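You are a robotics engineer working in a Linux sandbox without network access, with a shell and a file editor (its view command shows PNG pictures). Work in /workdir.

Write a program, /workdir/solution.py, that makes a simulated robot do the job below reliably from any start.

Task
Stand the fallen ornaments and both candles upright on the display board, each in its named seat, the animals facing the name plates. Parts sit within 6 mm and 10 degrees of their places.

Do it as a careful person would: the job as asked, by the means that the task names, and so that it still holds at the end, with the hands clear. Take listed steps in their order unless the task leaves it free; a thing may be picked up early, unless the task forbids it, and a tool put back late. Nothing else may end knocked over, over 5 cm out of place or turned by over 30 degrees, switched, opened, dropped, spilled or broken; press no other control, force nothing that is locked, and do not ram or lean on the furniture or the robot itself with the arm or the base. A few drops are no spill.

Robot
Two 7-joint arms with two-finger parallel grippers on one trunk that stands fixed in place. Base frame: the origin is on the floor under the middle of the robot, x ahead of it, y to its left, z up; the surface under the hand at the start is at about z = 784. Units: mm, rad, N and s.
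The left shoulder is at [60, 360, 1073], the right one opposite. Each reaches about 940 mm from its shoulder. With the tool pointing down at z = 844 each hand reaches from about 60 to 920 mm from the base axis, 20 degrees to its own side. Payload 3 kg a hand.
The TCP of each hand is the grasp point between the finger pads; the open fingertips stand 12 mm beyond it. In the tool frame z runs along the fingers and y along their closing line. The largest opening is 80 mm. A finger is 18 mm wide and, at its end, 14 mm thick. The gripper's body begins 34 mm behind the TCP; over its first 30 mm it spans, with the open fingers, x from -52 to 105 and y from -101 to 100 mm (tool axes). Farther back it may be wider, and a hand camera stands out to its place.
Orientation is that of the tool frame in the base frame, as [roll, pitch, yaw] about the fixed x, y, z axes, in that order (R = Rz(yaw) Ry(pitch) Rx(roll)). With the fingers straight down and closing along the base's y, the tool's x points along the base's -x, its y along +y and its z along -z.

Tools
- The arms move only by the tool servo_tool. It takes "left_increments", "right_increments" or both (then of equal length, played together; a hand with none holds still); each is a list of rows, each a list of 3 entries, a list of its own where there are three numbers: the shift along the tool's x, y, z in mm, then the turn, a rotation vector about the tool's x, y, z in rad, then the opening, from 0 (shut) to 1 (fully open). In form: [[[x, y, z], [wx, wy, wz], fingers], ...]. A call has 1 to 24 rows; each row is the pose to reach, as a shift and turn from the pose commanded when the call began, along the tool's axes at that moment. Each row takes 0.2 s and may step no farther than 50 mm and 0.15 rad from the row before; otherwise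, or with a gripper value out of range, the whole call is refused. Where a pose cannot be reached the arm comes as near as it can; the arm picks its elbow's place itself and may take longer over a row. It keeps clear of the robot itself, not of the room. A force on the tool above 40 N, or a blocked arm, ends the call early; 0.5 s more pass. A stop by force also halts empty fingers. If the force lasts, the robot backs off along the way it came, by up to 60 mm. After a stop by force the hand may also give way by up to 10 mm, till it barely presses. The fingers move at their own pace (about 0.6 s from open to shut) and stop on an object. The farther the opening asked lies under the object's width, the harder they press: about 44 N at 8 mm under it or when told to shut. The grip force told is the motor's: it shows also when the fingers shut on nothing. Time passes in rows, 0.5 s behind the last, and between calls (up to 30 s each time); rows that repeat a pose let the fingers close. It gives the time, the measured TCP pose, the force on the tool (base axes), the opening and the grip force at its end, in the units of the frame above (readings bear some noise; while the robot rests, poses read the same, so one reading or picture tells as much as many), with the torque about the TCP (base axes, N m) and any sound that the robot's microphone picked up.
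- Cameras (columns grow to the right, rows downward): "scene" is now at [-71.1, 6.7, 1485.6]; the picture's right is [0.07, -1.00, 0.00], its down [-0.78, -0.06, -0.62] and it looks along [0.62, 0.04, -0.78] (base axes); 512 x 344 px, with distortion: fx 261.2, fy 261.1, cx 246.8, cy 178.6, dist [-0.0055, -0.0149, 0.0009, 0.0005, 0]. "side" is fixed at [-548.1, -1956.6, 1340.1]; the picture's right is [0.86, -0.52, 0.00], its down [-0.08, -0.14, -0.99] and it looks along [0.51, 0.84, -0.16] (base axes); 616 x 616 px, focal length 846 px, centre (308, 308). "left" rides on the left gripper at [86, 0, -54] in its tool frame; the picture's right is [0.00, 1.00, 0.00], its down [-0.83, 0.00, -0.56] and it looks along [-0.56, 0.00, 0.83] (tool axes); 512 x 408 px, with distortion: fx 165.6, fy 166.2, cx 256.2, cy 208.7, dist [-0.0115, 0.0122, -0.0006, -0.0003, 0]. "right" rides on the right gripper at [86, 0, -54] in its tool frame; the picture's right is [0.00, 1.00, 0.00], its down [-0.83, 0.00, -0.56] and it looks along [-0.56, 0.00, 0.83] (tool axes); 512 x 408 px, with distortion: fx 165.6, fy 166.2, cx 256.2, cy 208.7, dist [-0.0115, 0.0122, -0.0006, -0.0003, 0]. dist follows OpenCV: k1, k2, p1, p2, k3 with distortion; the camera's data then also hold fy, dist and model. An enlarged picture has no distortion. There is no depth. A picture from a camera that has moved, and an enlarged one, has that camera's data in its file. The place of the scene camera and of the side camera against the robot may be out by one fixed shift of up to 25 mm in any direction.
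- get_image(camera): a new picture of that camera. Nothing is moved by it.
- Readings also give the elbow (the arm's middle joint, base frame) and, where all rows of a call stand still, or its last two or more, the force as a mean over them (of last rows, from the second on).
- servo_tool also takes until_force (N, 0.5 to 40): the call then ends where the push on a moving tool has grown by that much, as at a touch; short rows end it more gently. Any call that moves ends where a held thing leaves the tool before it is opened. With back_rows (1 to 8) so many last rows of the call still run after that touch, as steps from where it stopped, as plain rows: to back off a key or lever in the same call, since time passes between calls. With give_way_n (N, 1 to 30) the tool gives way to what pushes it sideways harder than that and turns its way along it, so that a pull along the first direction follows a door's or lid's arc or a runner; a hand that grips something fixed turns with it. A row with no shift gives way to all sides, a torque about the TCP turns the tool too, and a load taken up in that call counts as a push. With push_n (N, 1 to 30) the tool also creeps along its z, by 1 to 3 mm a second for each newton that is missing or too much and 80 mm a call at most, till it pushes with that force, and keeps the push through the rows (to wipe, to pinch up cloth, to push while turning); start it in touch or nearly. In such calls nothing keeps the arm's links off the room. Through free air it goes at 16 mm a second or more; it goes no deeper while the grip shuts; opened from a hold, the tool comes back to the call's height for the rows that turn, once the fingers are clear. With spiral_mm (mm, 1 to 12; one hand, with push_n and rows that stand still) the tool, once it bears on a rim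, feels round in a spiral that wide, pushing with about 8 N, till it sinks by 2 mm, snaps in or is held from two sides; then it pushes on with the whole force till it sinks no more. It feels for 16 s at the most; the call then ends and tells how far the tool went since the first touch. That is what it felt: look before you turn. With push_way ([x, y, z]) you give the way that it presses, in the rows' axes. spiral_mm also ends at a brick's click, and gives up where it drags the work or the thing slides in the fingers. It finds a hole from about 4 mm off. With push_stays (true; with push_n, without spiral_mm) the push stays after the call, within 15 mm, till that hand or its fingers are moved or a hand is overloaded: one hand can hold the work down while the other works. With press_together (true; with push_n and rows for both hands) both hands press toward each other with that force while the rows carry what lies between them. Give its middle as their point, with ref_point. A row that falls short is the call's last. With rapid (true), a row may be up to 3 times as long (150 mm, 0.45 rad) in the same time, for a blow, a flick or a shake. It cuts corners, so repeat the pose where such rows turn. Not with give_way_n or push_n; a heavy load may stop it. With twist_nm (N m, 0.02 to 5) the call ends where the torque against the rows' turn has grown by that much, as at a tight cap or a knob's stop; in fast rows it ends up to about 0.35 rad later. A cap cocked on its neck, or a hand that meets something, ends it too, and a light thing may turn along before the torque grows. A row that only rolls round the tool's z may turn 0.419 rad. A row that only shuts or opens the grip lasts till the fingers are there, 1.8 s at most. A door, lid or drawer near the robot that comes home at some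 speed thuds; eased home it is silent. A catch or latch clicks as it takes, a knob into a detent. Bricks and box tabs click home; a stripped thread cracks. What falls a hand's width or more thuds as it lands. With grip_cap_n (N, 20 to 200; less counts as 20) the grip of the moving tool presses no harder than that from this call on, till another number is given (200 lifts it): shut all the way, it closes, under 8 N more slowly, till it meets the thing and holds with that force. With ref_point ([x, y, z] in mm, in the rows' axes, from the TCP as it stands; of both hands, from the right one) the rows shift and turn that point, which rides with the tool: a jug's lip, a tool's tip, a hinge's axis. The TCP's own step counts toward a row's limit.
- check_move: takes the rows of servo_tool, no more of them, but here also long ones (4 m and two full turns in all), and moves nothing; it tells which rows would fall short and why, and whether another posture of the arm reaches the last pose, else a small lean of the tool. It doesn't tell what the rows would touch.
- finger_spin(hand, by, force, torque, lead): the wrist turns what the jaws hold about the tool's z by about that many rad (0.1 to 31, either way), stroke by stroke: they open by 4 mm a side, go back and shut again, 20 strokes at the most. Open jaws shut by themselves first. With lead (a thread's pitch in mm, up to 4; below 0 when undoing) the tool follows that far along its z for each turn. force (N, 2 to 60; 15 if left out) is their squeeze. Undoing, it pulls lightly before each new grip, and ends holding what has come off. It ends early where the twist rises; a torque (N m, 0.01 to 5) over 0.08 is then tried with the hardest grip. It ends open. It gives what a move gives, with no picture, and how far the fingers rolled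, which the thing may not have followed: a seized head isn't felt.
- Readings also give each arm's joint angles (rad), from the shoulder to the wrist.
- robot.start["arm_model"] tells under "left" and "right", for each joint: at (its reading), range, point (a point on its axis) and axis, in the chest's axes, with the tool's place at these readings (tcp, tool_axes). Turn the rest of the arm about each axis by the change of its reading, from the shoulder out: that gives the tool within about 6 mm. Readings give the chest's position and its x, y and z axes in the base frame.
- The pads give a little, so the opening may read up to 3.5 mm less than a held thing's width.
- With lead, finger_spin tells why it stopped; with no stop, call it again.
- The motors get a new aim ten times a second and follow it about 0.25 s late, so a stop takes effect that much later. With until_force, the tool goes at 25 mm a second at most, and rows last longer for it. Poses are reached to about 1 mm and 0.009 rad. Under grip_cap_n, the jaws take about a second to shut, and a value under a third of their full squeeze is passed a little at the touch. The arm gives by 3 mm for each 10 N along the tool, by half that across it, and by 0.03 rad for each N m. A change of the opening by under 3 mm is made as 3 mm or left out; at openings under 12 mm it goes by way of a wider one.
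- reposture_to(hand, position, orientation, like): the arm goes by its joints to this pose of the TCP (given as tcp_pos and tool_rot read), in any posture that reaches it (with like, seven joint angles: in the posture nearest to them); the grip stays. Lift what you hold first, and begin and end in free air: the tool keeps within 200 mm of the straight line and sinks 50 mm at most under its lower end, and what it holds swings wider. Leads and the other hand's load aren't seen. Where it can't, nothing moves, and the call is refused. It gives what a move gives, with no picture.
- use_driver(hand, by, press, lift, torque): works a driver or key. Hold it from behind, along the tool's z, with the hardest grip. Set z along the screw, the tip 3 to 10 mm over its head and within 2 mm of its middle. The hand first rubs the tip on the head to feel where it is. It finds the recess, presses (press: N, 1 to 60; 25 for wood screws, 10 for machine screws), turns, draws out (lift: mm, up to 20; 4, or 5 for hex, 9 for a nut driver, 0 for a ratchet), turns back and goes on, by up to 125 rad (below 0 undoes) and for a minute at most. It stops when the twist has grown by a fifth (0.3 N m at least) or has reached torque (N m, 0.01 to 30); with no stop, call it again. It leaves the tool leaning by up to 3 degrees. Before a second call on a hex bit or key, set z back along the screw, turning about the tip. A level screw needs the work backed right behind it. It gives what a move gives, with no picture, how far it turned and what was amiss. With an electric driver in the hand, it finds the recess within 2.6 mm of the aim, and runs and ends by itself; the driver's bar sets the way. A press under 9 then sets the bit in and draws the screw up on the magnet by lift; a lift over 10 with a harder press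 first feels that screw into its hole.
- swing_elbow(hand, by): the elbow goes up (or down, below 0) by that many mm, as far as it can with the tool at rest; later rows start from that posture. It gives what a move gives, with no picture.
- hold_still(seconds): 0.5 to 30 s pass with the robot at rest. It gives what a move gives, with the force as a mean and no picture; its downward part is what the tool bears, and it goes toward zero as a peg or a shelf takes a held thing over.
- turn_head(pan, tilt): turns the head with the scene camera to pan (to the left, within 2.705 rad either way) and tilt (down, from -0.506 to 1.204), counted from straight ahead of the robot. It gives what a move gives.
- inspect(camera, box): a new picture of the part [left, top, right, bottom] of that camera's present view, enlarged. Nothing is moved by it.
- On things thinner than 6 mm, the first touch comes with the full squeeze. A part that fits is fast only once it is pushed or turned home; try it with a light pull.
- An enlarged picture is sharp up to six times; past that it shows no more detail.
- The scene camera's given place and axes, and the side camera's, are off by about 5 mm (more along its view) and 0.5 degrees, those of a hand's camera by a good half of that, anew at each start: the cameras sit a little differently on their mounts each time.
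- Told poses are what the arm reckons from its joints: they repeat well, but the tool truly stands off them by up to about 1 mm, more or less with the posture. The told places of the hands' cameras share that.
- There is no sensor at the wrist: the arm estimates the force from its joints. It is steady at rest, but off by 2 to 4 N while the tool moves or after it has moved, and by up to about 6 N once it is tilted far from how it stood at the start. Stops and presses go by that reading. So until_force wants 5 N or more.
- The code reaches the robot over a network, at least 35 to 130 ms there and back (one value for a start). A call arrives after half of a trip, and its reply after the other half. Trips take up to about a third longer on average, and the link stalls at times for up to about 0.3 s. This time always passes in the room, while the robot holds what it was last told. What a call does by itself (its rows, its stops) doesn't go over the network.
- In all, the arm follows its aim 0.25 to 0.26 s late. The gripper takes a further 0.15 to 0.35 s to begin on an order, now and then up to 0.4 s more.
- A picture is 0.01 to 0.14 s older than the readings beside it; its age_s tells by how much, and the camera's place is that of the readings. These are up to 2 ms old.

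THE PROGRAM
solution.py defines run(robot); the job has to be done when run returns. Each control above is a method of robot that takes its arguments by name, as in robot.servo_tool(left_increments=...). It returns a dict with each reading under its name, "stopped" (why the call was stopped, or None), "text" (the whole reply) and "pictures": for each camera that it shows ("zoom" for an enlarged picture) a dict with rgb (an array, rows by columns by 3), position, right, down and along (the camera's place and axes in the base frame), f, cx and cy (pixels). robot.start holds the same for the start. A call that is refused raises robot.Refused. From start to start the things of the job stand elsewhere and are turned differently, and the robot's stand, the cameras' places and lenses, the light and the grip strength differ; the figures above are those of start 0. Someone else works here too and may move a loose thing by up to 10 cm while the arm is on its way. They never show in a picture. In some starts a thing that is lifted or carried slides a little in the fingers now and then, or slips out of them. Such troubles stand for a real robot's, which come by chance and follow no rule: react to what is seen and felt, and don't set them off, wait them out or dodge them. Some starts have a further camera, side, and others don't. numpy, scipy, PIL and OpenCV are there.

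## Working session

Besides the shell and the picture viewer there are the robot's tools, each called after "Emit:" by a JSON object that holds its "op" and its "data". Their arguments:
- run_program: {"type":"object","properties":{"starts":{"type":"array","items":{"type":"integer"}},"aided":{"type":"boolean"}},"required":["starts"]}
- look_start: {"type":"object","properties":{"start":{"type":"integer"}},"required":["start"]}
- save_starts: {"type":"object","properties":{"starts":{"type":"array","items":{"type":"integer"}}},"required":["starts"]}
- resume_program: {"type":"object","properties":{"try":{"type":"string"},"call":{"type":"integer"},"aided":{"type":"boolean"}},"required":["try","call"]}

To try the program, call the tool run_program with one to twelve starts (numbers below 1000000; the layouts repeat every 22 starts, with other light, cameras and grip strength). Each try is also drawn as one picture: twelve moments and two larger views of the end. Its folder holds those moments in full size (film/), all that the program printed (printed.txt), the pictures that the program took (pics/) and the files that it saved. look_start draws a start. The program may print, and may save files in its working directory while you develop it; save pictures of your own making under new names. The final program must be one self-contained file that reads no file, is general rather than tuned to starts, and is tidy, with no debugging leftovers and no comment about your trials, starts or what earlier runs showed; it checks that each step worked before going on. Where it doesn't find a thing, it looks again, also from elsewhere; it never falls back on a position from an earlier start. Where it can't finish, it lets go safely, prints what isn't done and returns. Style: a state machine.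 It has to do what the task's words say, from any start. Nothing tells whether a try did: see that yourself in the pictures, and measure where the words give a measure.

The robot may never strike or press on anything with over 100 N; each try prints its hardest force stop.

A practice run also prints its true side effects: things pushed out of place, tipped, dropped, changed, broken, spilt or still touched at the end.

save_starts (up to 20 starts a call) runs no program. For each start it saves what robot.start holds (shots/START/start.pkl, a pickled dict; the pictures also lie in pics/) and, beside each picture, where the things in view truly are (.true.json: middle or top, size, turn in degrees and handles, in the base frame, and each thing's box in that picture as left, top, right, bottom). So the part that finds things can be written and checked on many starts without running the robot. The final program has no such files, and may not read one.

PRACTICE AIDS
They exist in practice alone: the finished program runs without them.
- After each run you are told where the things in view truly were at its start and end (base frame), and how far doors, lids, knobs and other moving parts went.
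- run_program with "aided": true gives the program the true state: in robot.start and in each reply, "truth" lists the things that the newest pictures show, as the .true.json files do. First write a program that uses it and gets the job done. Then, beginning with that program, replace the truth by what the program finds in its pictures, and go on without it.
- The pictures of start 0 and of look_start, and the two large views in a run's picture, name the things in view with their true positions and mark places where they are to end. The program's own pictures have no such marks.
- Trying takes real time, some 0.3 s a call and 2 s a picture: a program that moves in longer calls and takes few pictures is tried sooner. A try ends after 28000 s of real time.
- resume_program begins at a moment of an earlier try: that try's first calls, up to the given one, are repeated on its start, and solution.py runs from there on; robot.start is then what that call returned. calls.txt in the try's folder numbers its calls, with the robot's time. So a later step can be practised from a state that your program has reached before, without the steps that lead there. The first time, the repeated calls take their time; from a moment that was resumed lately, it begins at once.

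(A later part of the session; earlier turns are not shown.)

```bash
cd /workdir; PYTHONPATH=tools python3 - <<'EOF'
from sub import *
f='src/35_shapes.py'
between(f,'def pot_creases():','SHAPES = {','''def pot_creases():
    """The corners of the walls, the border of the bottom, and both borders of the light band round the top."""
    side = [([(26.4, 26.4, 8), (33.9, 33.9, 72)], [X, Y], "corner"), ([(26, -22, 0.7), (26, 22, 0.7)], [X, -Z], "corner"),
            ([(35.5, 31, 81), (35.5, -31, 81)], [X, Z], "band"), ([(33.8, -30, 82.4), (33.8, 30, 82.4)], [Z], "band")]
    return [(ends @ turn(Z, yaw), faces @ turn(Z, yaw), kind) for yaw in range(0, 360, 90) for ends, faces, kind in side]


''')
f='src/50_camera.py'
sub(f,'"band": (1, 0, 0)','"band": (-1, 0, 0)')
sub(f,'''class View:
''','''def edge_strength(steps, mixes):
    """How strong the edges are that have these steps in their tones.

    Only a rise of an edge's mix of the tones counts; where the mix is all zero, any change does.
    """
    return np.where(mixes.any(-1), np.maximum((steps * mixes).sum(-1), 0), np.linalg.norm(steps * (1, 2.5, 2), axis=-1))


class View:
''')
sub(f,'''    @property
    def frame(self):
        return self.told @ self.camera.error
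''','''    @functools.cached_property
    def greyness(self):
        hues = (self.tones - self.camera.cast)[..., 1:] - (0, -0.05)
        return np.exp(-0.5 * np.square(np.square(hues / (0.14, 0.22))).sum(2)).astype(np.float32)

    @property
    def frame(self):
        return self.told @ self.camera.error
''')
sub(f,'''    def inside(self, points):
''','''    def rays(self, pixels):
        return unit(np.insert((pixels - self.middle) / self.focal, 2, 1, axis=-1)) @ self.frame[:3, :3].T

    def inside(self, points):
''')
between(f,'    def edges(self, points, normals, reach, mixes):','        best = (strength','''    def open_field(self, distance, screens):
        """An image that is 1 where nothing hides what lies at this distance."""
        pixels = np.dstack(np.meshgrid(*[np.arange(1.5, length, 4) for length in self.size]))
        field = cv2.resize(self.sees(self.eye + self.rays(pixels) * distance, screens).astype(np.float32), tuple(self.size))
        return np.pad(field[1:-1, 1:-1], 1)

    def edges(self, points, normals, reach, mixes, grey_box=False):
        """How far along each normal the nearest clear edge lies, and how clear it is (0 to 1).

        The faint edges of a grey box are averaged along their length, and count only where it is grey within.
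        """
        pixel = np.linalg.norm(points - self.eye, axis=1).mean() / self.focal
        step = max(0.2, pixel / 2)
        count = math.ceil(reach / step) + 4
        offsets = np.arange(-count, count + 1) * step
        rays = points[:, None] + normals[:, None] * offsets[:, None]
        slopes = ndimage.gaussian_filter1d(self.sample(self.tones, rays), 2, axis=1, order=1) * 5
        if grey_box:
            within = self.sample(self.greyness, rays - normals[:, None] * max(1, 2 * pixel))
            slopes = 1.5 * ndimage.gaussian_filter1d(slopes, 2.5, axis=0) * ndimage.gaussian_filter1d(within, 1, axis=0)[..., None]
        strength = edge_strength(slopes, mixes[:, None])
''')
f='src/54_finder.py'
sub(f,'SQUARED_PLAY =','HELD_POT_PLAY = np.array([4, 1.5, 4, 0.03, 0.15, 0.03])\nSQUARED_PLAY =')
sub(f,'view.edges(points, normals, reach, mixes)','view.edges(points, normals, reach, mixes, shape.leafy)')
between(f,'def visible_outline(','def shows_other_end(','''def mixes_of(kinds):
    return np.array([OUTWARD_MIXES.get(kind, (0, 0, 0)) for kind in kinds]).reshape(-1, 3)


def visible_outline(shape, frame, view, screens):
    if np.linalg.norm(apply(frame, shape.centre) - view.eye) < shape.radius + 5:
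        return np.zeros((3, 0, 3))
    points, normals, kinds = shape.outline(frame, view.eye)
    seen = view.sees(points, screens) & (view.camera.cell.depth_in_board(points) < -1)
    if shape.leafy:
        plant = sum(view.sample(view.tint(colour), (points - normals)[None])[0] for colour in ("leaf", "blossom"))
        seen &= (plant < 0.4) | ~screened(view.eye, points, move_balls(frame, shape.foliage))
        kinds = np.where(is_upright(frame) & (apply(inverse(frame), points)[:, 2] < 4), "foot", kinds)
    return points[seen], normals[seen], mixes_of(kinds[seen])


def outline_match(shape, frame, view, screens):
    """The share of the visible outline that lies on edges of the picture, and the number of its points."""
    points, normals, mixes = visible_outline(shape, frame, view, screens)
    if len(points) < 25:
        return 0.0, 0
    slack = max(0.8, np.linalg.norm(points[0] - view.eye) / view.focal)
    offsets, clearness = view.edges(points, normals, 3 * slack, mixes, shape.leafy)
    return np.mean(np.minimum(1, 1.5 * clearness) * np.exp(-0.5 * (offsets / slack) ** 2)), len(points)


def agreement(shape, frame, view, screens=()):
    """How well the picture bears out a pose, from 0 to 1: by edges on the outline and by colour within it."""
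    on_edges, count = outline_match(shape, frame, view, screens)
    if not count:
        return 0.0
    score = (0.65 * on_edges + 0.35 * colour_match(shape, frame, view, screens, on_edges)) * min(1, count / AMPLE_POINTS)
    return float(score / 2 if shows_other_end(shape, frame, view, screens) else score)


''')
sub(f,'(view.camera.cell.depth_in_board(points) < -1)','~view.camera.cell.in_board(points)')
sub(f,'''    peaks = peaks[np.argsort(-chance[tuple(peaks.T)])]
    rays = np.column_stack([(peaks[:, ::-1] * 4 + 1.5 - view.middle) / view.focal, np.ones(len(peaks))])
    return unit(rays) @ view.frame[:3, :3].T
''','''    return view.rays(peaks[np.argsort(-chance[tuple(peaks.T)]), ::-1] * 4 + 1.5)
''')
between(f,'def fit_held(',None,'''def slipped(frame, pads, swing, across=0.0, along=0.0):
    """A held thing's pose after it has turned and slid between the pads."""
    return pads @ pose(turn(Y, swing), (across, 0, along)) @ inverse(pads) @ frame


def slip_guesses(shape, believed, pads, views, weights, screens, count):
    """Of all ways in which the thing can have slipped between the pads, those that put its outline best on edges."""
    swings, steps = np.arange(-39, 40, 3.0), np.arange(-18, 19, 2.0)
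    slides = np.array([(across, 0, along) for across in steps for along in steps]) @ pads[:3, :3].T
    scores = -0.001 * np.abs(swings)[:, None] - 0.002 * np.linalg.norm(slides, axis=1)
    for view, weight in zip(views, weights / weights.sum()):
        field = view.open_field(np.linalg.norm(pads[:3, 3] - view.eye) - 12, screens)
        for row, swing in zip(scores, swings):
            frame = slipped(believed, pads, swing)
            points, normals, kinds = shape.outline(frame, view.eye, 2.5)
            bare = ~screened(view.eye, points, move_balls(frame, shape.foliage * (1, 1, 1, 0.85)))
            if bare.sum() > 10:
                inner, outer = (points[bare] + side * normals[bare] + slides[:, None] for side in (-1.2, 1.2))
                rises = ndimage.uniform_filter1d(view.sample(view.tones, outer) - view.sample(view.tones, inner), 3, axis=1)
                strength = edge_strength(rises, mixes_of(kinds[bare])) * (view.sample(view.greyness, inner) if shape.leafy else 1)
                seen = view.sample(field, outer)
                row += weight * (np.minimum(strength / 0.15, 1) * seen).sum(1) / (seen.sum(1) + 30)
    scores = scores.reshape(len(swings), len(steps), len(steps))
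    peaks = np.argwhere(scores == ndimage.maximum_filter(scores, 3))
    return [slipped(believed, pads, swings[peak[0]], *steps[peak[1:]]) for peak in peaks[np.argsort(-scores[tuple(peaks.T)])[:count]]]


def flat_on_pads(frame, pads):
    """The nearest pose at which a box is midway between the pads, with two of its sides facing them."""
    local = inverse(pads) @ frame
    side = local[:3, np.abs(local[1, :2]).argmax()]
    local = twist(np.r_[0, 0, 0, np.cross(side, Y * side[1])]) @ local
    return pads @ shifted(local, -Y * local[1, 3])


def fit_held(shape, believed, pads, views, screens, squared):
    """The pose of a held thing in two views, from the side and along the fingers. A far slip needs better proof.

    A squared thing lies flat on both pads, so that it can only slide along them.
    """
    def tried(guess, reaches, play=HELD_POT_PLAY if shape.leafy else SQUARED_PLAY if squared else HELD_PLAY, bonus=0.0):
        frame = fit(shape, guess, views, play, screens, reaches, pads)
        score = np.average([proof(frame, view) for view in views], weights=weights)
        sunk = views[0].camera.cell.sunk(shape, frame)
        return score + bonus - np.dot(difference(believed, frame, gripped), (0.003, 0.0015)) - 0.03 * max(0, sunk - 2), frame

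    def proof(frame, view):
        if not shape.leafy:
            return agreement(shape, frame, view, screens)
        on_edges, count = outline_match(shape, frame, view, screens)
        return on_edges * 1.2 * count / (count + 40)

    gripped = apply(inverse(believed), pads[:3, 3])
    shown = np.array([len(visible_outline(shape, believed, view, screens)[0]) for view in views])
    weights = np.clip(shown / AMPLE_POINTS, (0.2, 1 if shape.leafy else 0.2), 1) ** 2 * (2, 1)
    found = [(0.33, believed), tried(believed, NEAR_SEARCH), tried(believed, WIDE_SEARCH)]
    if squared:
        found.append(tried(believed, NEAR_SEARCH[2:], SNUG_PLAY, 0.08))
    if shape.leafy or max(score for score, _ in found) < GOOD:
        start = flat_on_pads(believed, pads) if shape.leafy else believed
        found += [tried(guess, NEAR_SEARCH[1:]) for guess in slip_guesses(shape, start, pads, views, weights, screens, 10)]
    return max(found, key=lambda one: one[0])[1]
''')
f='src/60_cell.py'
sub(f,'''    def on_table(self, point):
''','''    def sunk(self, shape, frame):
        """How deep a thing at this pose would be in the table or in the board's wood."""
        places, radii = apply(inverse(self.board) @ frame, shape.spheres[:, :3]), shape.spheres[:, 3]
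        depths = np.minimum(radii - places[:, 2], (BOARD_HALF - np.abs(places[:, :2])).min(1))
        for seat in SEATS:
            beside = (np.abs(places - seat.centre)[:, :2] - seat.half).max(1) + radii
            depths = np.minimum(depths, np.maximum(beside, radii - places[:, 2] - POCKET_DEPTH))
        return max(depths.max(), TABLE_HEIGHT - shape.lowest(frame))

    def on_table(self, point):
''')
EOF
cat > /tmp/var/none.py <<'EOF'
POT_PLAY=HELD_POT_PLAY
EOF
time (tools/ph.sh v3 slip /tmp/var/none.py; tools/ph.sh v3 asis /tmp/var/none.py); awk '$7>6' /tmp/ph_v3_slip.txt | head -40; echo;  awk '$7>6' /tmp/ph_v3_asis.txt | head -40
```

```text
68 cases, >5mm 5, >10mm 1, >25mm 1, mean capped 2.22647, mean time 2.69412
88 cases, >5mm 22, >10mm 7, >25mm 2, mean capped 3.42045, mean time 1.71705
033_start122 216 right pass_on_pot 12.5 3.9 6.8 0.60 0.38 3.0
034_start40 183 right place_pot 19.3 1.8 7.6 0.51 0.75 3.2
036_start12 57 scene lift_pot 30.8 5.8 7.6 0.33 0.84 1.6
036_start5 30 scene lift_pot 18.6 2.5 36.3 0.60 0.74 2.2

033_start113 234 left place_pot 9.1 8.7 6.2 0.63 0.46 1.7
033_start113 236 left place_pot 9.5 7.4 10.9 0.43 0.78 1.9
034_start34 201 left place_pot 3.9 3.1 7.1 0.51 0.49 1.7
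034_start35 181 left place_pot 8.8 8.7 7.7 0.68 0.59 2.0
034_start42 187 left place_pot 0.9 5.9 6.1 0.66 0.51 1.6
036_start12 31 scene lift_pot 33.2 35.3 17.3 0.45 0.69 1.4
036_start12 57 scene lift_pot 38.4 5.8 33.8 0.46 0.61 1.4
036_start12 59 scene pass_on_pot 15.8 18.2 7.3 0.52 0.69 1.5
036_start12 61 right pass_on_pot 18.1 2.0 16.8 0.53 0.53 1.6
036_start18 31 scene lift_pot 47.5 48.0 8.0 0.00 0.65 1.3
036_start18 33 scene pass_on_pot 43.3 37.6 9.3 0.48 0.58 1.5
036_start18 35 right pass_on_pot 37.0 39.3 38.7 0.50 0.37 1.5
036_start18 38 left place_pot 30.6 102.3 14.6 0.42 0.59 1.6
036_start2 32 scene lift_pot 46.5 18.4 14.8 0.00 0.66 1.4
036_start3 31 scene lift_pot 2.7 7.3 7.5 0.55 0.57 1.4
036_start4 31 scene lift_pot 46.9 8.7 9.2 0.00 0.67 1.3
real	3m21.178s
user	5m20.191s
sys	0m21.492s
```

```bash
cd /workdir; cat > /tmp/var/dump.py <<'EOF'
_fh=fit_held; _fit=fit
def fit_held(shape,believed,pads,views,screens,squared):
    global fit
    rows=[]; gripped=apply(inverse(believed),pads[:3,3])
    def fit(*k):
        f=_fit(*k); rows.append([err(f),*outline_match(shape,f,views[0],screens),*outline_match(shape,f,views[1],screens),*difference(believed,f,gripped),views[0].camera.cell.sunk(shape,f),colour_match(shape,f,views[0],screens,-1),colour_match(shape,f,views[1],screens,-1)]); return f
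    r=_fh(shape,believed,pads,views,screens,squared)
    pickle.dump(dict(rows=np.array(rows),scene=not views[0].camera.hand,shown=len(visible_outline(shape,believed,views[0],screens)[0]),e0=err(believed)),open(f'/tmp/phc/{MODE}_{run}_{i}.pkl','wb'))
    return r
EOF
mkdir -p /tmp/phc; tools/ph.sh d slip /tmp/var/dump.py; tools/ph.sh d asis /tmp/var/dump.py
cat > /tmp/tune.py <<'EOF'
import pickle,glob,numpy as np,itertools
D={p:pickle.load(open(p,'rb')) for p in glob.glob('/tmp/phc/*.pkl')}
def ev(wh,ws,k,pd,pa,p,show=False):
    E=[]
    for n,d in D.items():
        r=d['rows']; w=np.array([np.clip(d['shown']/70,.2,1)**2*(ws if d['scene'] else wh),1])
        s=np.c_[r[:,1]**p*r[:,2]/(r[:,2]+k),r[:,3]**p*r[:,4]/(r[:,4]+k)]*(1+k/200)@w/w.sum()-pd*r[:,5]-pa*r[:,6]-.03*np.maximum(0,r[:,7]-2)
        E.append(r[s.argmax(),0])
        if show and E[-1]>8: print(n,round(E[-1],1),'best avail',r[:,0].min().round(1),'score',s.max().round(2))
    E=np.array(E); return np.minimum(E,20).mean().round(2),(E>5).sum(),(E>10).sum(),(E>25).sum()
print('oracle',np.mean([min(20,d['rows'][:,0].min()) for d in D.values()]))
R=sorted((ev(*a),a) for a in itertools.product((1,1.5,2,3),(.5,1,2),(20,40,80,160),(.0015,.003,.006),(.0007,.0015,.003),(1,)))
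for r in R[:12]: print(r)
print(ev(2,2,40,.003,.0015,1)); print(ev(*R[0][1],show=True))
EOF
python3 /tmp/tune.py
```

```text
68 cases, >5mm 5, >10mm 1, >25mm 1, mean capped 2.22647, mean time 2.43382
88 cases, >5mm 22, >10mm 7, >25mm 2, mean capped 3.42045, mean time 1.97614
oracle 2.1123439064807124
((np.float64(2.94), np.int64(25), np.int64(6), np.int64(1)), (1, 1, 80, 0.0015, 0.0007, 1))
((np.float64(2.98), np.int64(25), np.int64(5), np.int64(1)), (2, 0.5, 20, 0.006, 0.0007, 1))
((np.float64(2.98), np.int64(25), np.int64(5), np.int64(1)), (2, 0.5, 20, 0.006, 0.0015, 1))
((np.float64(2.98), np.int64(25), np.int64(5), np.int64(1)), (2, 1, 20, 0.006, 0.0007, 1))
((np.float64(2.98), np.int64(25), np.int64(5), np.int64(1)), (2, 1, 20, 0.006, 0.0015, 1))
((np.float64(2.98), np.int64(25), np.int64(5), np.int64(1)), (2, 2, 20, 0.006, 0.0007, 1))
((np.float64(2.98), np.int64(25), np.int64(5), np.int64(1)), (2, 2, 20, 0.006, 0.0015, 1))
((np.float64(2.99), np.int64(25), np.int64(5), np.int64(1)), (2, 0.5, 20, 0.006, 0.003, 1))
((np.float64(2.99), np.int64(25), np.int64(5), np.int64(1)), (2, 1, 20, 0.006, 0.003, 1))
((np.float64(2.99), np.int64(25), np.int64(5), np.int64(1)), (3, 0.5, 20, 0.006, 0.003, 1))
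((np.float64(2.99), np.int64(25), np.int64(5), np.int64(1)), (3, 1, 20, 0.006, 0.003, 1))
((np.float64(2.99), np.int64(25), np.int64(7), np.int64(1)), (1, 0.5, 160, 0.0015, 0.0007, 1))
(np.float64(3.25), np.int64(28), np.int64(8), np.int64(3))
/tmp/phc/asis_033_start113_236.pkl 10.9 best avail 2.5 score 0.6
/tmp/phc/asis_036_start2_32.pkl 14.8 best avail 3.6 score 0.8
/tmp/phc/asis_036_start18_31.pkl 8.0 best avail 5.3 score 0.83
/tmp/phc/asis_036_start18_38.pkl 38.6 best avail 4.0 score 0.47
/tmp/phc/asis_036_start12_57.pkl 8.5 best avail 7.3 score 0.48
/tmp/phc/asis_036_start18_35.pkl 12.5 best avail 12.5 score 0.49
/tmp/phc/asis_036_start12_31.pkl 17.3 best avail 5.2 score 0.68
/tmp/phc/asis_036_start4_31.pkl 9.2 best avail 3.5 score 0.84
/tmp/phc/asis_036_start18_33.pkl 9.3 best avail 7.3 score 0.55
/tmp/phc/asis_036_start3_31.pkl 16.2 best avail 7.5 score 0.59
(np.float64(2.94), np.int64(25), np.int64(6), np.int64(1))
```

```bash
cd /workdir; python3 - <<'EOF'
src=open('/tmp/tune.py').read().split("print('oracle'")[0]; exec(src)
for a in ((1,1,40,.003,.0015,1),(1,1,80,.003,.0015,1),(1,1,60,.003,.0015,1),(1.5,1,40,.003,.0015,1),(2,1,20,.003,.0015,1),(1,1,20,.003,.0015,1)): print(a,ev(*a))
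EOF
cat > dev/smallheld.py <<'EOF'
part,nparts=int(sys.argv[1]),int(sys.argv[2])
runs=sorted(os.path.basename(os.path.dirname(p)) for os in [__import__('os')] for p in glob.glob('/workdir/runs/03[34]_start*/rec.pkl'))[part::nparts]
for run in runs:
    d=load_rec(run); V=d['views']; rng=np.random.default_rng(sum(map(ord,run)))
    pairs=[i for i,r in enumerate(V) if r.get('fitted',('pot',))[0]!='pot'][::2]
    for i in pairs:
        u=rng.random(); s=rng.uniform(-1,1,3)*(10,10,25)
        if u>.16: continue
        r=V[i+1]; name,old=r['fitted']; shape=SHAPES[name]; tool,width,_,_,believed=r['hands'][r['cam']]; pads=backed(tool,-PAD_MIDDLE)
        screens=[move_balls(p,SHAPES[n].balls) for n,p in r['things'] if p is not None]; mode='slip' if u<.1 else 'asis'
        if mode=='slip': believed=pads@pose(turn(Y,s[2]),(s[0],0,s[1]))@inverse(pads)@old
        views=[d['view'](i),d['view'](i+1)]; t=time.process_time()
        f=fit_held(shape,believed,pads,views,screens,shape.folds>1)
        ang=difference(f,old)[1] if name!='candle' else math.degrees(math.acos(min(1,f[:3,2]@old[:3,2])))
        print(run,i,mode,name,V[i]['tag'].split()[0],f'{difference(f,old,shape.centre)[0]:.1f} {ang:.1f}',*(f'{agreement(shape,g,v,screens):.2f}' for g in (old,f) for v in views),f'{time.process_time()-t:.1f}',flush=True)
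EOF
cat > tools/runold.sh <<'EOF'
#!/bin/bash
# usage: tools/runold.sh srcdir script.py args
s=$1; f=$2; shift; shift; cat $s/*.py /workdir/dev/offline.py /workdir/dev/fake.py $f > /tmp/all_$$.py; OMP_NUM_THREADS=1 OPENBLAS_NUM_THREADS=1 python3 /tmp/all_$$.py "$@"
EOF
chmod +x tools/runold.sh
(tools/runold.sh /tmp/src_bak_036 dev/smallheld.py 0 1 > /tmp/sh_old.txt 2>&1 &  tools/run.sh dev/smallheld.py 0 1 > /tmp/sh_new.txt 2>&1; wait)
for v in old new; do awk '{n[$3]++; if($6>1.5||$7>4)a[$3]++; if($6>3||$7>8)b[$3]++; t[$3]+=$12} END{for(m in n)print m,n[m],"off",a[m],"far off",b[m],"time",t[m]/n[m]}' /tmp/sh_$v.txt; done; awk '$6>2||$7>5' /tmp/sh_new.txt | head -40
```

```text
(1, 1, 40, 0.003, 0.0015, 1) (np.float64(3.14), np.int64(27), np.int64(7), np.int64(2))
(1, 1, 80, 0.003, 0.0015, 1) (np.float64(3.19), np.int64(27), np.int64(8), np.int64(3))
(1, 1, 60, 0.003, 0.0015, 1) (np.float64(3.11), np.int64(27), np.int64(7), np.int64(2))
(1.5, 1, 40, 0.003, 0.0015, 1) (np.float64(3.06), np.int64(27), np.int64(6), np.int64(1))
(2, 1, 20, 0.003, 0.0015, 1) (np.float64(3.1), np.int64(27), np.int64(6), np.int64(2))
(1, 1, 20, 0.003, 0.0015, 1) (np.float64(3.1), np.int64(27), np.int64(6), np.int64(3))
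asis 56 off  far off  time 0.521429
slip 74 off 5 far off 3 time 0.789189
asis 56 off  far off  time 0.707143
slip 74 off 3 far off 1 time 1.64865
033_start129 120 slip candle place 1.1 5.2 0.60 0.77 0.76 0.74 2.0
034_start41 103 slip candle place 4.3 3.4 0.57 0.73 0.48 0.68 2.0
```

```bash
cd /workdir; sed -i 's/1) \*\* 2 \* (2, 1)$/1) ** 2 * (1.5 if shape.leafy else 2, 1)/' src/54_finder.py; grep -n "weights = np.clip" src/54_finder.py
cat > dev/potrest.py <<'EOF'
import os
C0=np.array([-48.9,-40.5,164.0]); shape=SHAPES['pot']
for run in sorted(os.path.basename(os.path.dirname(p)) for p in glob.glob('/workdir/runs/03[2346]_start*/rec.pkl')):
    d=load_rec(run); V=d['views']; rng=np.random.default_rng(sum(map(ord,run))); P=[dict(r['things'])['pot'] for r in V]
    for i,r in enumerate(V[:-1]):
        u=rng.random(); tr=[t for t in r['truth'] or () if 'flower pot' in t['name']]
        if not tr or any(h[3]=='pot' for h in r['hands'].values()): continue
        err=lambda f: 999 if f is None else np.linalg.norm(apply(f,C0)-tr[0]['centre'])
        if r['tag'].startswith('survey') and P[i] is None and P[i+1] is not None and (i>30 or u<.4):
            c=cell_at(d,i); v=d['view'](i); th=c.things[-1]; ray=v.frame[:3,:3]@unit(np.r_[(v.size/2-v.middle)/v.focal,1]); place=v.eye+ray*(881-v.eye[2])/ray[2]
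            s,f=identify(c,th,v,place); print(run,i,'search',r['cam'],f'{err(P[i+1]):.1f} {err(f):.1f} {s:.2f}',flush=True)
        elif P[i] is not None and err(P[i])<12 and ((r['tag'].startswith('survey') and not V[i-1]['tag'].startswith('survey') and u<.12) or (r['tag'] in('choose pot','pick pot','verify pot') and u<.3)):
            c=cell_at(d,i); v=d['view'](i); sc=c.screens(c.things[-1]); f=fit_resting(shape,P[i],[v],sc)
            g=fit_resting(shape,shifted(P[i],(25*np.cos(u*999),25*np.sin(u*999),0)),[v],sc)
            print(run,i,'wide' if r['tag'].startswith('survey') else 'close',r['cam'],f'{err(P[i]):.1f} {err(f):.1f} {agreement(shape,f,v,sc):.2f} {err(g):.1f} {agreement(shape,g,v,sc):.2f}',flush=True)
EOF
time (tools/runold.sh /tmp/src_bak_036 dev/potrest.py > /tmp/pr_old.txt 2>&1 &  tools/run.sh dev/potrest.py > /tmp/pr_new.txt 2>&1; wait)
for v in old new; do echo $v; awk '{k=$3" "($4=="scene"?"scene":"hand"); n[k]++; if($6>8)a[k]++; e[k]+=($6<15?$6:15); s[k]+=$7; if($7<.5)l[k]++; if($8>12){m[k]++; w[k]+=$9; if($9>.5)x[k]++}} END{for(k in n)print k,n[k],">8mm",a[k]+0,"err",e[k]/n[k],"score",s[k]/n[k],"low",l[k]+0,"| wrong",m[k]+0,"score",(m[k]?w[k]/m[k]:0),">.5:",x[k]+0}' /tmp/pr_$v.txt | sort; done; paste <(grep search /tmp/pr_old.txt) <(grep search /tmp/pr_new.txt | cut -d' ' -f6-) | awk '$6>10||$8>10'
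```

```text
297:    weights = np.clip(shown / AMPLE_POINTS, (0.2, 1 if shape.leafy else 0.2), 1) ** 2 * (1.5 if shape.leafy else 2, 1)
old
close hand 30 >8mm 0 err 3.94 score 0.889667 low 0 | wrong 30 score 0.565 >.5: 25
search hand 5 >8mm 5 err 15 score 0.272 low 4 | wrong 0 score 0 >.5: 0
search scene 27 >8mm 8 err 7.56296 score 0.725556 low 5 | wrong 0 score 0 >.5: 0
wide scene 41 >8mm 29 err 9.29512 score 0.790976 low 1 | wrong 41 score 0.502927 >.5: 19
new
close hand 30 >8mm 0 err 2.42333 score 0.877 low 0 | wrong 30 score 0.57 >.5: 27
search hand 5 >8mm 5 err 15 score 0.326 low 4 | wrong 0 score 0 >.5: 0
search scene 27 >8mm 6 err 7.32593 score 0.74037 low 5 | wrong 0 score 0 >.5: 0
wide scene 41 >8mm 0 err 2.98293 score 0.837317 low 0 | wrong 41 score 0.530732 >.5: 28
032_start22 168 search scene 7.2 7.1 0.86	15.5 0.87
032_start23 195 search right 52.5 77.5 0.56	74.0 0.75
032_start24 198 search right 1667.0 1107.1 0.11	1112.0 0.13
032_start24 222 search right 1536.1 1582.9 0.24	1410.8 0.26
032_start24 227 search scene 1080.6 1039.2 0.36	1060.4 0.40
032_start24 235 search right 1112.7 1102.6 0.20	1104.2 0.24
032_start24 246 search right 1557.9 1567.8 0.25	1424.5 0.25
032_start24 251 search scene 1080.9 1019.0 0.26	1049.7 0.25
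032_start26 220 search scene 76.9 251.3 0.13	69.8 0.15
032_start27 197 search scene 69.6 344.4 0.13	329.0 0.16
032_start27 327 search scene 1.8 351.3 0.13	349.9 0.16
032_start28 184 search scene 9.8 10.3 0.88	6.0 0.86
real	1m15.545s
user	2m13.241s
sys	0m8.938s
```

```bash
cd /workdir; sed -e "s/{s:.2f}'/{s:.2f}',*(np.round([*outline_match(shape,f,v,c.screens(th)),colour_match(shape,f,v,(),-1)],2) if f is not None else ())/" -e "s/{agreement(shape,g,v,sc):.2f}'/{agreement(shape,g,v,sc):.2f}',*np.round([x for q in (f,g) for x in (*outline_match(shape,q,v,sc),colour_match(shape,q,v,(),-1))],2)/" -e "s/u<.12/u<.3/; s/u<.3)):/u<.7)):/" dev/potrest.py > /tmp/pr2.py; tools/run.sh /tmp/pr2.py > /tmp/pr_new2.txt 2>&1; python3 - <<'EOF'
import numpy as np
R=[l.split() for l in open('/tmp/pr_new2.txt')]
for k in ('close','wide'):
    a=np.array([[float(x) for x in r[4:]] for r in R if r[2]==k]); print(k,len(a))
    for n,j in (('right edges',5),('right n',6),('right colour',7),('wrong edges',8),('wrong n',9),('wrong col',10)): print('  ',n,np.percentile(a[:,j],[0,3,10,50,90,97,100]).round(2))
for r in R:
    if r[2]=='search' and float(r[5])<100: print(*r)
EOF
```

```text
close 70
   right edges [0.77 0.81 0.83 0.86 0.89 0.91 0.93]
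   right n [185.   202.84 218.   219.   226.   227.   286.  ]
   right colour [-1.   -1.    0.82  0.93  1.    1.    1.  ]
   wrong edges [0.28 0.31 0.33 0.42 0.51 0.55 0.59]
   wrong n [191.   199.14 211.9  224.   243.   275.79 336.  ]
   wrong col [-1.   -1.    0.7   0.88  1.    1.    1.  ]
wide 118
   right edges [0.5  0.59 0.78 0.86 0.9  0.91 0.95]
   right n [127.   154.51 241.6  246.   248.   248.   274.  ]
   right colour [0.51 0.56 0.88 0.94 0.98 0.99 1.  ]
   wrong edges [0.12 0.2  0.24 0.4  0.51 0.57 0.6 ]
   wrong n [ 79.   109.55 241.   246.   248.   318.   318.  ]
   wrong col [0.4  0.52 0.62 0.79 0.88 0.9  0.96]
032_start22 168 search scene 7.2 15.5 0.87 0.83 236.0 0.96
032_start23 195 search right 52.5 74.0 0.75 0.62 110.0 1.0
032_start24 16 search scene 2.6 4.6 0.92 0.89 246.0 0.98
032_start25 16 search scene 5.6 4.3 0.85 0.79 248.0 0.96
032_start26 220 search scene 76.9 69.8 0.15 0.29 361.0 0.26
032_start27 16 search scene 5.9 5.4 0.87 0.83 246.0 0.93
032_start27 357 search scene 1.2 3.5 0.71 0.73 413.0 0.9
032_start28 184 search scene 9.8 6.0 0.86 0.89 316.0 0.81
032_start33 16 search scene 5.1 5.2 0.81 0.74 248.0 0.93
033_start113 16 search scene 1.7 4.5 0.90 0.86 246.0 0.98
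033_start121 16 search scene 6.4 5.0 0.85 0.78 248.0 0.97
033_start122 16 search scene 6.7 6.5 0.89 0.89 245.0 0.89
033_start124 16 search scene 7.9 4.7 0.85 0.82 248.0 0.91
033_start127 16 search scene 4.5 4.0 0.84 0.79 248.0 0.95
033_start131 16 search scene 6.7 4.3 0.84 0.79 248.0 0.94
034_start34 16 search scene 5.8 6.1 0.88 0.88 245.0 0.87
034_start40 16 search scene 5.2 6.3 0.91 0.88 248.0 0.97
034_start41 16 search scene 4.6 5.7 0.90 0.88 246.0 0.94
034_start43 16 search scene 5.5 5.1 0.80 0.74 248.0 0.91
036_start1 16 search scene 7.1 4.2 0.85 0.81 248.0 0.92
036_start1 32 search scene 3.3 5.7 0.91 0.89 246.0 0.96
036_start12 16 search scene 5.3 6.1 0.88 0.88 245.0 0.87
036_start3 16 search scene 6.6 5.4 0.84 0.78 248.0 0.95
036_start4 16 search scene 8.3 5.2 0.84 0.78 248.0 0.95
```

```bash
cd /workdir; awk '$3=="wide" && $10<0.78' /tmp/pr_new2.txt; grep -c . /tmp/pr_new2.txt; cat > /tmp/seatpot.py <<'EOF'
import os
shape=SHAPES['pot']
for run in sorted(os.path.basename(os.path.dirname(p)) for p in glob.glob('/workdir/runs/03[346]_start*/rec.pkl')):
    d=load_rec(run); V=d['views']; out=[]
    for i,r in enumerate(V):
        if r['seats'][-1] is not None and r['tag'].startswith('survey') or r['tag']=='place pot' and not any(h[3] for h in r['hands'].values()):
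            c=cell_at(d,i); v=d['view'](i); P=c.things[-1].pose; sc=c.screens(c.things[-1]); f=fit_resting(shape,P,[v],sc)
            sight=v.sees(shape.outline(P,v.eye)[0],[*sc,move_balls(P,shape.foliage)]).mean()
            out.append(f"{i}{r['cam'][0]} "+'%.2f/%d'%outline_match(shape,f,v,sc)+f" c{colour_match(shape,f,v,(),-1):.2f} s{sight:.2f}")
    print(run,' | '.join(out[:5]))
EOF
tools/run.sh /tmp/seatpot.py
```

```text
032_start29 193 wide scene 1.4 3.5 0.59 27.0 0.35 0.6 155.0 0.56 0.26 241.0 0.52
032_start30 185 wide scene 0.8 4.0 0.57 24.9 0.39 0.57 154.0 0.57 0.28 200.0 0.61
033_start117 75 wide scene 1.6 2.8 0.84 18.8 0.48 0.77 248.0 0.97 0.31 246.0 0.79
033_start117 88 wide scene 1.6 2.5 0.84 29.4 0.46 0.77 248.0 0.96 0.31 244.0 0.73
033_start120 179 wide scene 1.0 3.4 0.60 25.1 0.42 0.62 167.0 0.56 0.31 79.0 0.62
033_start121 178 wide scene 1.3 2.7 0.58 18.7 0.36 0.6 172.0 0.56 0.27 107.0 0.52
033_start128 197 wide scene 1.5 4.4 0.65 26.4 0.41 0.69 127.0 0.58 0.31 129.0 0.59
033_start129 206 wide scene 1.2 2.2 0.57 24.5 0.43 0.57 174.0 0.57 0.31 156.0 0.66
034_start41 200 wide scene 1.2 1.8 0.60 22.4 0.57 0.66 156.0 0.51 0.42 112.0 0.84
036_start1 52 wide scene 0.4 2.9 0.51 34.6 0.28 0.5 166.0 0.53 0.21 270.0 0.4
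036_start12 72 wide scene 0.8 3.5 0.64 21.8 0.50 0.67 137.0 0.58 0.51 98.0 0.48
036_start3 46 wide scene 1.3 4.4 0.53 29.7 0.33 0.52 152.0 0.54 0.24 94.0 0.5
220
033_start113 200l 0.90/254 c-1.00 s1.00 | 201r 0.90/215 c0.75 s1.00 | 220l 0.62/310 c-1.00 s0.56 | 221r 0.87/241 c-1.00 s0.59 | 222s 0.63/179 c0.48 s0.24
033_start117 187l 0.70/316 c-1.00 s0.66 | 188r 0.88/242 c-1.00 s0.60 | 189s 0.59/163 c0.51 s0.22 | 190s 0.58/189 c0.74 s0.22 | 191s 0.57/195 c0.67 s0.22
033_start119 190l 0.60/311 c-1.00 s0.66 | 191r 0.86/248 c-1.00 s0.60 | 192s 0.59/190 c0.52 s0.28
033_start120 177l 0.54/323 c-1.00 s0.68 | 178r 0.89/243 c-1.00 s0.60 | 179s 0.62/167 c0.56 s0.22 | 180s 0.57/185 c0.72 s0.22
033_start121 176l 0.62/281 c-1.00 s0.61 | 177r 0.87/247 c-1.00 s0.59 | 178s 0.60/172 c0.56 s0.26 | 179s 0.67/204 c0.72 s0.26
033_start122 209l 0.74/310 c-1.00 s0.97 | 210r 0.89/219 c0.90 s1.00 | 225l 0.65/310 c-1.00 s0.56 | 226r 0.86/240 c-1.00 s0.59 | 227s 0.74/124 c0.58 s0.19
033_start124 190l 0.61/312 c-1.00 s0.56 | 191r 0.88/243 c-1.00 s0.59 | 192s 0.50/172 c0.53 s0.22 | 193s 0.67/177 c0.70 s0.22
033_start125 223l 0.64/316 c-1.00 s0.59 | 224r 0.89/242 c-1.00 s0.61 | 225s 0.61/184 c0.51 s0.26 | 226s 0.59/212 c0.63 s0.26
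033_start127 185l 0.60/317 c-1.00 s0.57 | 186r 0.85/254 c-1.00 s0.59 | 187s 0.53/166 c0.54 s0.21 | 188s 0.60/179 c0.76 s0.21
033_start128 195l 0.62/311 c-1.00 s0.60 | 196r 0.86/238 c-1.00 s0.59 | 197s 0.69/127 c0.58 s0.23 | 198s 0.66/140 c0.77 s0.23
033_start129 204l 0.70/278 c-1.00 s0.62 | 205r 0.85/245 c-1.00 s0.59 | 206s 0.57/174 c0.57 s0.24 | 207s 0.78/202 c0.68 s0.24
033_start131 193l 0.62/316 c-1.00 s0.68 | 194r 0.88/246 c-1.00 s0.62 | 195s 0.63/164 c0.57 s0.24
034_start113 201l 0.63/314 c-1.00 s0.59 | 202r 0.87/242 c-1.00 s0.59 | 203s 0.62/161 c0.53 s0.24
034_start125 205l 0.60/311 c-1.00 s0.56 | 206r 0.87/236 c-1.00 s0.59 | 207s 0.53/184 c0.49 s0.26
034_start34 203l 0.73/299 c-1.00 s0.95 | 204r 0.89/215 c0.74 s1.00 | 221l 0.59/313 c-1.00 s0.65 | 222r 0.87/252 c-1.00 s0.63 | 223s 0.70/130 c0.59 s0.22
034_start35 185l 0.75/316 c-1.00 s1.00 | 186r 0.89/220 c1.00 s1.00 | 212l 0.66/316 c-1.00 s0.67 | 213r 0.88/244 c-1.00 s0.61 | 214s 0.69/118 c0.52 s0.18
034_start36 195l 0.60/311 c-1.00 s0.65 | 196r 0.87/238 c-1.00 s0.60 | 197s 0.58/174 c0.48 s0.25
034_start37 
034_start38 161l 0.54/285 c-1.00 s0.68 | 162r 0.88/240 c-1.00 s0.60 | 163s 0.62/162 c0.57 s0.24 | 164s 0.72/196 c0.66 s0.24
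034_start39 328l 0.55/273 c-1.00 s0.68 | 329r 0.87/265 c-1.00 s0.65 | 330s 0.62/180 c0.51 s0.26
034_start40 195r 0.43/318 c1.00 s1.00 | 196l 0.67/242 c0.83 s1.00 | 211l 0.61/310 c-1.00 s0.65 | 212r 0.87/243 c-1.00 s0.59 | 213s 0.67/137 c0.60 s0.23
034_start41 198l 0.72/276 c-1.00 s0.79 | 199r 0.87/238 c-1.00 s0.61 | 200s 0.66/156 c0.51 s0.27 | 201s 0.78/184 c0.73 s0.27
034_start42 189l 0.73/314 c-1.00 s1.00 | 190r 0.90/218 c0.87 s1.00 | 205l 0.66/314 c-1.00 s0.66 | 206r 0.88/244 c-1.00 s0.60 | 207s 0.76/129 c0.57 s0.20
034_start43 185l 0.59/314 c-1.00 s0.57 | 186r 0.86/235 c-1.00 s0.59 | 187s 0.52/170 c0.47 s0.23 | 188s 0.71/200 c0.64 s0.23
036_start0 40l 0.90/256 c-1.00 s1.00 | 41r 0.87/227 c1.00 s1.00 | 62l 0.65/330 c-1.00 s0.73 | 63r 0.89/251 c-1.00 s0.60 | 64s 0.63/109 c0.56 s0.20
036_start1 50l 0.51/333 c-1.00 s0.71 | 51r 0.89/246 c-1.00 s0.61 | 52s 0.50/166 c0.53 s0.22 | 53s 0.57/174 c0.64 s0.22
036_start12 42l 0.83/255 c-1.00 s1.00 | 43r 0.90/220 c0.94 s1.00 | 70l 0.64/325 c-1.00 s0.73 | 71r 0.90/248 c-1.00 s0.62 | 72s 0.67/137 c0.58 s0.22
036_start18 64l 0.32/309 c-1.00 s0.97 | 65r 0.55/183 c1.00 s1.00
036_start2 47l 0.60/324 c-1.00 s0.74 | 48r 0.90/248 c-1.00 s0.61 | 49s 0.57/148 c0.55 s0.22 | 50s 0.60/188 c0.71 s0.22
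036_start3 44l 0.53/328 c-1.00 s0.72 | 45r 0.87/236 c-1.00 s0.59 | 46s 0.52/152 c0.54 s0.23 | 47s 0.64/171 c0.70 s0.23
036_start4 46l 0.59/329 c-1.00 s0.78 | 47r 0.89/243 c-1.00 s0.60 | 48s 0.59/157 c0.55 s0.23 | 49s 0.53/177 c0.68 s0.23
036_start5 43l 0.59/330 c-1.00 s0.63 | 44r 0.88/240 c-1.00 s0.60 | 45s 0.49/207 c0.54 s0.30
```

```bash
cd /workdir; cat runs/03[134]_start*/log.txt | grep "TROUBLE\|BOARD" | sed 's/[0-9][0-9.]*/N/g' | tr -s ' ' | cut -c1-90 | sort | uniq -c | sort -rn | head -30; cat runs/03[134]_start*/log.txt | grep "locate" | awk '{for(i=1;i<=NF;i++) if($i=="moved"){x=$(i+1); if(x=="[")x=$(i+2); gsub(/\[/,"",x); if(x+0>15) print $2}}' | sort | uniq -c
```

```text
      4  TROUBLE the right hand met N mm in place of the rhino's N mm
      3  TROUBLE the rhino slipped out of the right hand
      3  TROUBLE the lion slipped out of the left hand
      2  TROUBLE the spray slipped out of the left hand
      2  TROUBLE the pot slipped out of the left hand
      2  TROUBLE the left hand met something on its way to the pot
      2  TROUBLE the candle slipped out of the left hand
      2  TROUBLE the candle does not stand in its seat
      2  TROUBLE stopped (right hand): the force on the tool passed its limit at N N (the readings
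      2  TROUBLE no clear way for the right hand
      2  TROUBLE no clear way for the left hand
      1  TROUBLE there was no way on for the pot
      1  TROUBLE the tiger slipped out of the right hand
      1  TROUBLE the spray is not where it was
      1  TROUBLE the right hand met something on its way to the pot
      1  TROUBLE the right hand did not arrive
      1  TROUBLE the pot is not where it was
      1  TROUBLE the panda slipped out of the left hand
      1  TROUBLE the panda is not where it was
      1  TROUBLE the candle is not where it was
      1  TROUBLE stopped in row N (right hand): the held thing left the tool; the commanded pose i
      1  TROUBLE stopped (right hand): the arm was blocked; the commanded pose is now the measured
      1  TROUBLE stopped (left hand): the held thing left the tool; the commanded pose is now the 
      4 candle
      1 lion
      6 pot
      4 spray
      2 tiger
```

```bash
cd /workdir; PYTHONPATH=tools python3 - <<'EOF'
from sub import *
f='src/54_finder.py'
between(f,'def agreement(','def shows_other_end(','''def agreement(shape, frame, view, screens=()):
    """How well the picture bears out a pose, from 0 to 1: by edges on the outline and by colour within it."""
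    on_edges, count = outline_match(shape, frame, view, screens)
    if not count:
        return 0.0
    if shape.leafy:
        score = on_edges * (0.6 + 0.4 * foliage_match(shape, frame, view))
    else:
        score = 0.65 * on_edges + 0.35 * colour_match(shape, frame, view, screens, on_edges)
    return float(score * min(1, count / AMPLE_POINTS) / (2 if shows_other_end(shape, frame, view, screens) else 1))


''')
sub(f,'''    if shape.leafy:
        leaves = apply(frame, shape.foliage[:, :3])
        leaves = leaves[view.sees(leaves)]
        return min(1, 1.5 * view.sample(view.tint(shape.sign), leaves[None]).mean()) if len(leaves) > 12 else otherwise
''','')
sub(f,'def best_foliage(','''def foliage_match(shape, frame, view):
    """How green the picture is where the foliage should be; 1 if too little of that is in sight."""
    leaves = apply(frame, shape.foliage[:, :3])
    leaves = leaves[view.sees(leaves)]
    return min(1, 1.5 * view.sample(view.tint(shape.sign), leaves[None]).mean()) if len(leaves) > 12 else 1


def best_foliage(''')
f='src/66_search.py'
sub(f,'colour_match(shape, thing.pose, view, screens, 1) < 0.15','foliage_match(shape, thing.pose, view) < 0.15')
sub(f,'    if score < DOUBTFUL:\n','    if score < (SURE if shape.leafy and not is_upright(frame) else DOUBTFUL):\n')
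EOF
cat > /tmp/seatpot.py <<'EOF'
import os
shape=SHAPES['pot']; C0=np.array([-48.9,-40.5,164.0])
def search(*a): pass
for run in sorted(os.path.basename(os.path.dirname(p)) for p in glob.glob('/workdir/runs/03[2346]_start*/rec.pkl'))[int(sys.argv[1])::2]:
    d=load_rec(run); V=d['views']; out=[]
    for i,r in enumerate(V[:-2]):
        if r['tag']=='place pot' and V[i+1]['tag']=='place pot' and not any(h[3] for h in r['hands'].values()):
            c=cell_at(d,i); c.board=r['board']; vs=[d['view'](i),d['view'](i+1)]; th=c.things[-1]; vs[0].camera.look=lambda:0
            c.cameras['scene'].error=d['errors']['scene']
            tr=[t for k in(i,i+1) for t in V[k]['truth'] or () if 'flower pot' in t['name']]
            try:
                locate(c,th,vs); s=check_seat(c,th,vs)
                out.append(f"{i} seat {s}/{V[i+2]['seats'][-1] is not None} err {np.linalg.norm(apply(th.pose,C0)-tr[0]['centre']):.1f} {agreement(shape,th.pose,vs[0],c.screens(th)):.2f}")
            except Trouble as e: out.append(f'{i} TROUBLE')
    print(run,' | '.join(out),flush=True)
EOF
(tools/run.sh /tmp/seatpot.py 0 > /tmp/sp0.txt 2>&1 & tools/run.sh /tmp/seatpot.py 1 > /tmp/sp1.txt 2>&1; wait); sort /tmp/sp[01].txt
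```

```text
032_start22 
032_start23 
032_start24 
032_start25 230 seat True/True err 1.5 0.52
032_start26 
032_start27 352 seat False/False err 1.9 0.85
032_start28 199 seat True/True err 0.7 0.53
032_start29 191 seat True/True err 1.3 0.45
032_start30 183 seat True/True err 0.9 0.45
032_start31 201 seat True/True err 2.2 0.54
032_start32 210 seat True/True err 0.7 0.46
032_start33 178 seat True/True err 2.1 0.47
033_start113 200 seat False/False err 3.6 0.90 | 220 seat True/True err 0.6 0.45 | 238 seat False/False err 8.4 0.74 | 255 seat True/True err 1.6 0.53
033_start117 187 seat True/True err 0.8 0.50
033_start119 190 seat True/True err 0.9 0.55
033_start120 177 seat True/True err 0.8 0.54
033_start121 176 seat True/True err 1.2 0.54
033_start122 209 seat False/False err 2.1 0.75 | 225 seat True/True err 1.0 0.51
033_start124 190 seat True/True err 1.0 0.48
033_start125 223 seat True/True err 2.3 0.51
033_start127 185 seat True/True err 0.7 0.42
033_start128 195 seat True/True err 0.5 0.61
033_start129 204 seat True/True err 0.9 0.54
033_start131 193 seat True/True err 1.0 0.58
034_start113 201 seat True/True err 1.3 0.48
034_start125 205 seat True/True err 2.3 0.50
034_start34 203 seat False/False err 1.5 0.74 | 221 seat True/True err 0.9 0.60
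034_start35 185 seat False/False err 4.3 0.71 | 212 seat True/True err 1.6 0.60
034_start36 195 seat True/True err 0.6 0.46
034_start37 
034_start38 161 seat True/True err 1.0 0.46
034_start39 328 seat True/True err 1.2 0.46
034_start40 195 seat False/False err 3.0 0.84 | 211 seat True/True err 0.9 0.55
034_start41 198 seat True/True err 1.0 0.68
034_start42 189 seat False/False err 2.7 0.70 | 205 seat True/True err 1.3 0.59
034_start43 185 seat True/True err 1.0 0.46
036_start0 40 seat False/False err 13.4 0.90 | 62 seat True/True err 1.3 0.48
036_start1 50 seat True/True err 0.4 0.51
036_start12 42 seat False/False err 1.4 0.83 | 70 seat True/True err 0.9 0.45
036_start18 64 TROUBLE
036_start2 47 seat True/True err 0.7 0.55
036_start3 44 seat True/True err 1.3 0.50
036_start4 46 seat True/True err 0.5 0.50
036_start5 43 seat True/True err 0.8 0.48
```

```bash
cd /workdir; cat > /tmp/v.py <<'EOF'
shape=SHAPES['pot']; ims=[]
for run,i in (('033_start127',185),('034_start36',195),('034_start41',198),('036_start12',70),('033_start127',181),('034_start38',157)):
    d=load_rec(run); c=cell_at(d,i); v=d['view'](i); f=fit_resting(shape,c.things[-1].pose,[v],()) if 'fitted' not in v.rec else v.rec['fitted'][1]; sc=c.screens(c.things[-1])
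    im=v.rgb[:,:,::-1].copy(); im=cv2.convertScaleAbs(im,alpha=120/max(im.mean(),50)); s=530/im.shape[1]; im=cv2.resize(im,(530,int(im.shape[0]*s)))
    p,n,m=visible_outline(shape,f,v,sc); o,cl=v.edges(p,n,2.4,m,True); g=np.minimum(1,1.5*cl)*np.exp(-.5*(o/.8)**2)
    for u,q,k in zip(v.pixels(p)*s,g,cl): cv2.circle(im,tuple(np.clip(u*8,-9999,9999).astype(int)),8,(0,255,0) if q>.5 else (0,0,255) if k>.4 else (255,0,0),-1,cv2.LINE_AA,3)
    cv2.putText(im,f"{run} {i} {len(p)} {g.mean():.2f}",(3,14),0,.45,(0,255,255),1); ims.append(im)
cv2.imwrite('/workdir/viz/m.png',np.vstack([np.hstack(ims[i:i+3]) for i in range(0,len(ims),3)]))
EOF
tools/run.sh /tmp/v.py && echo ok
```

```text
ok
```

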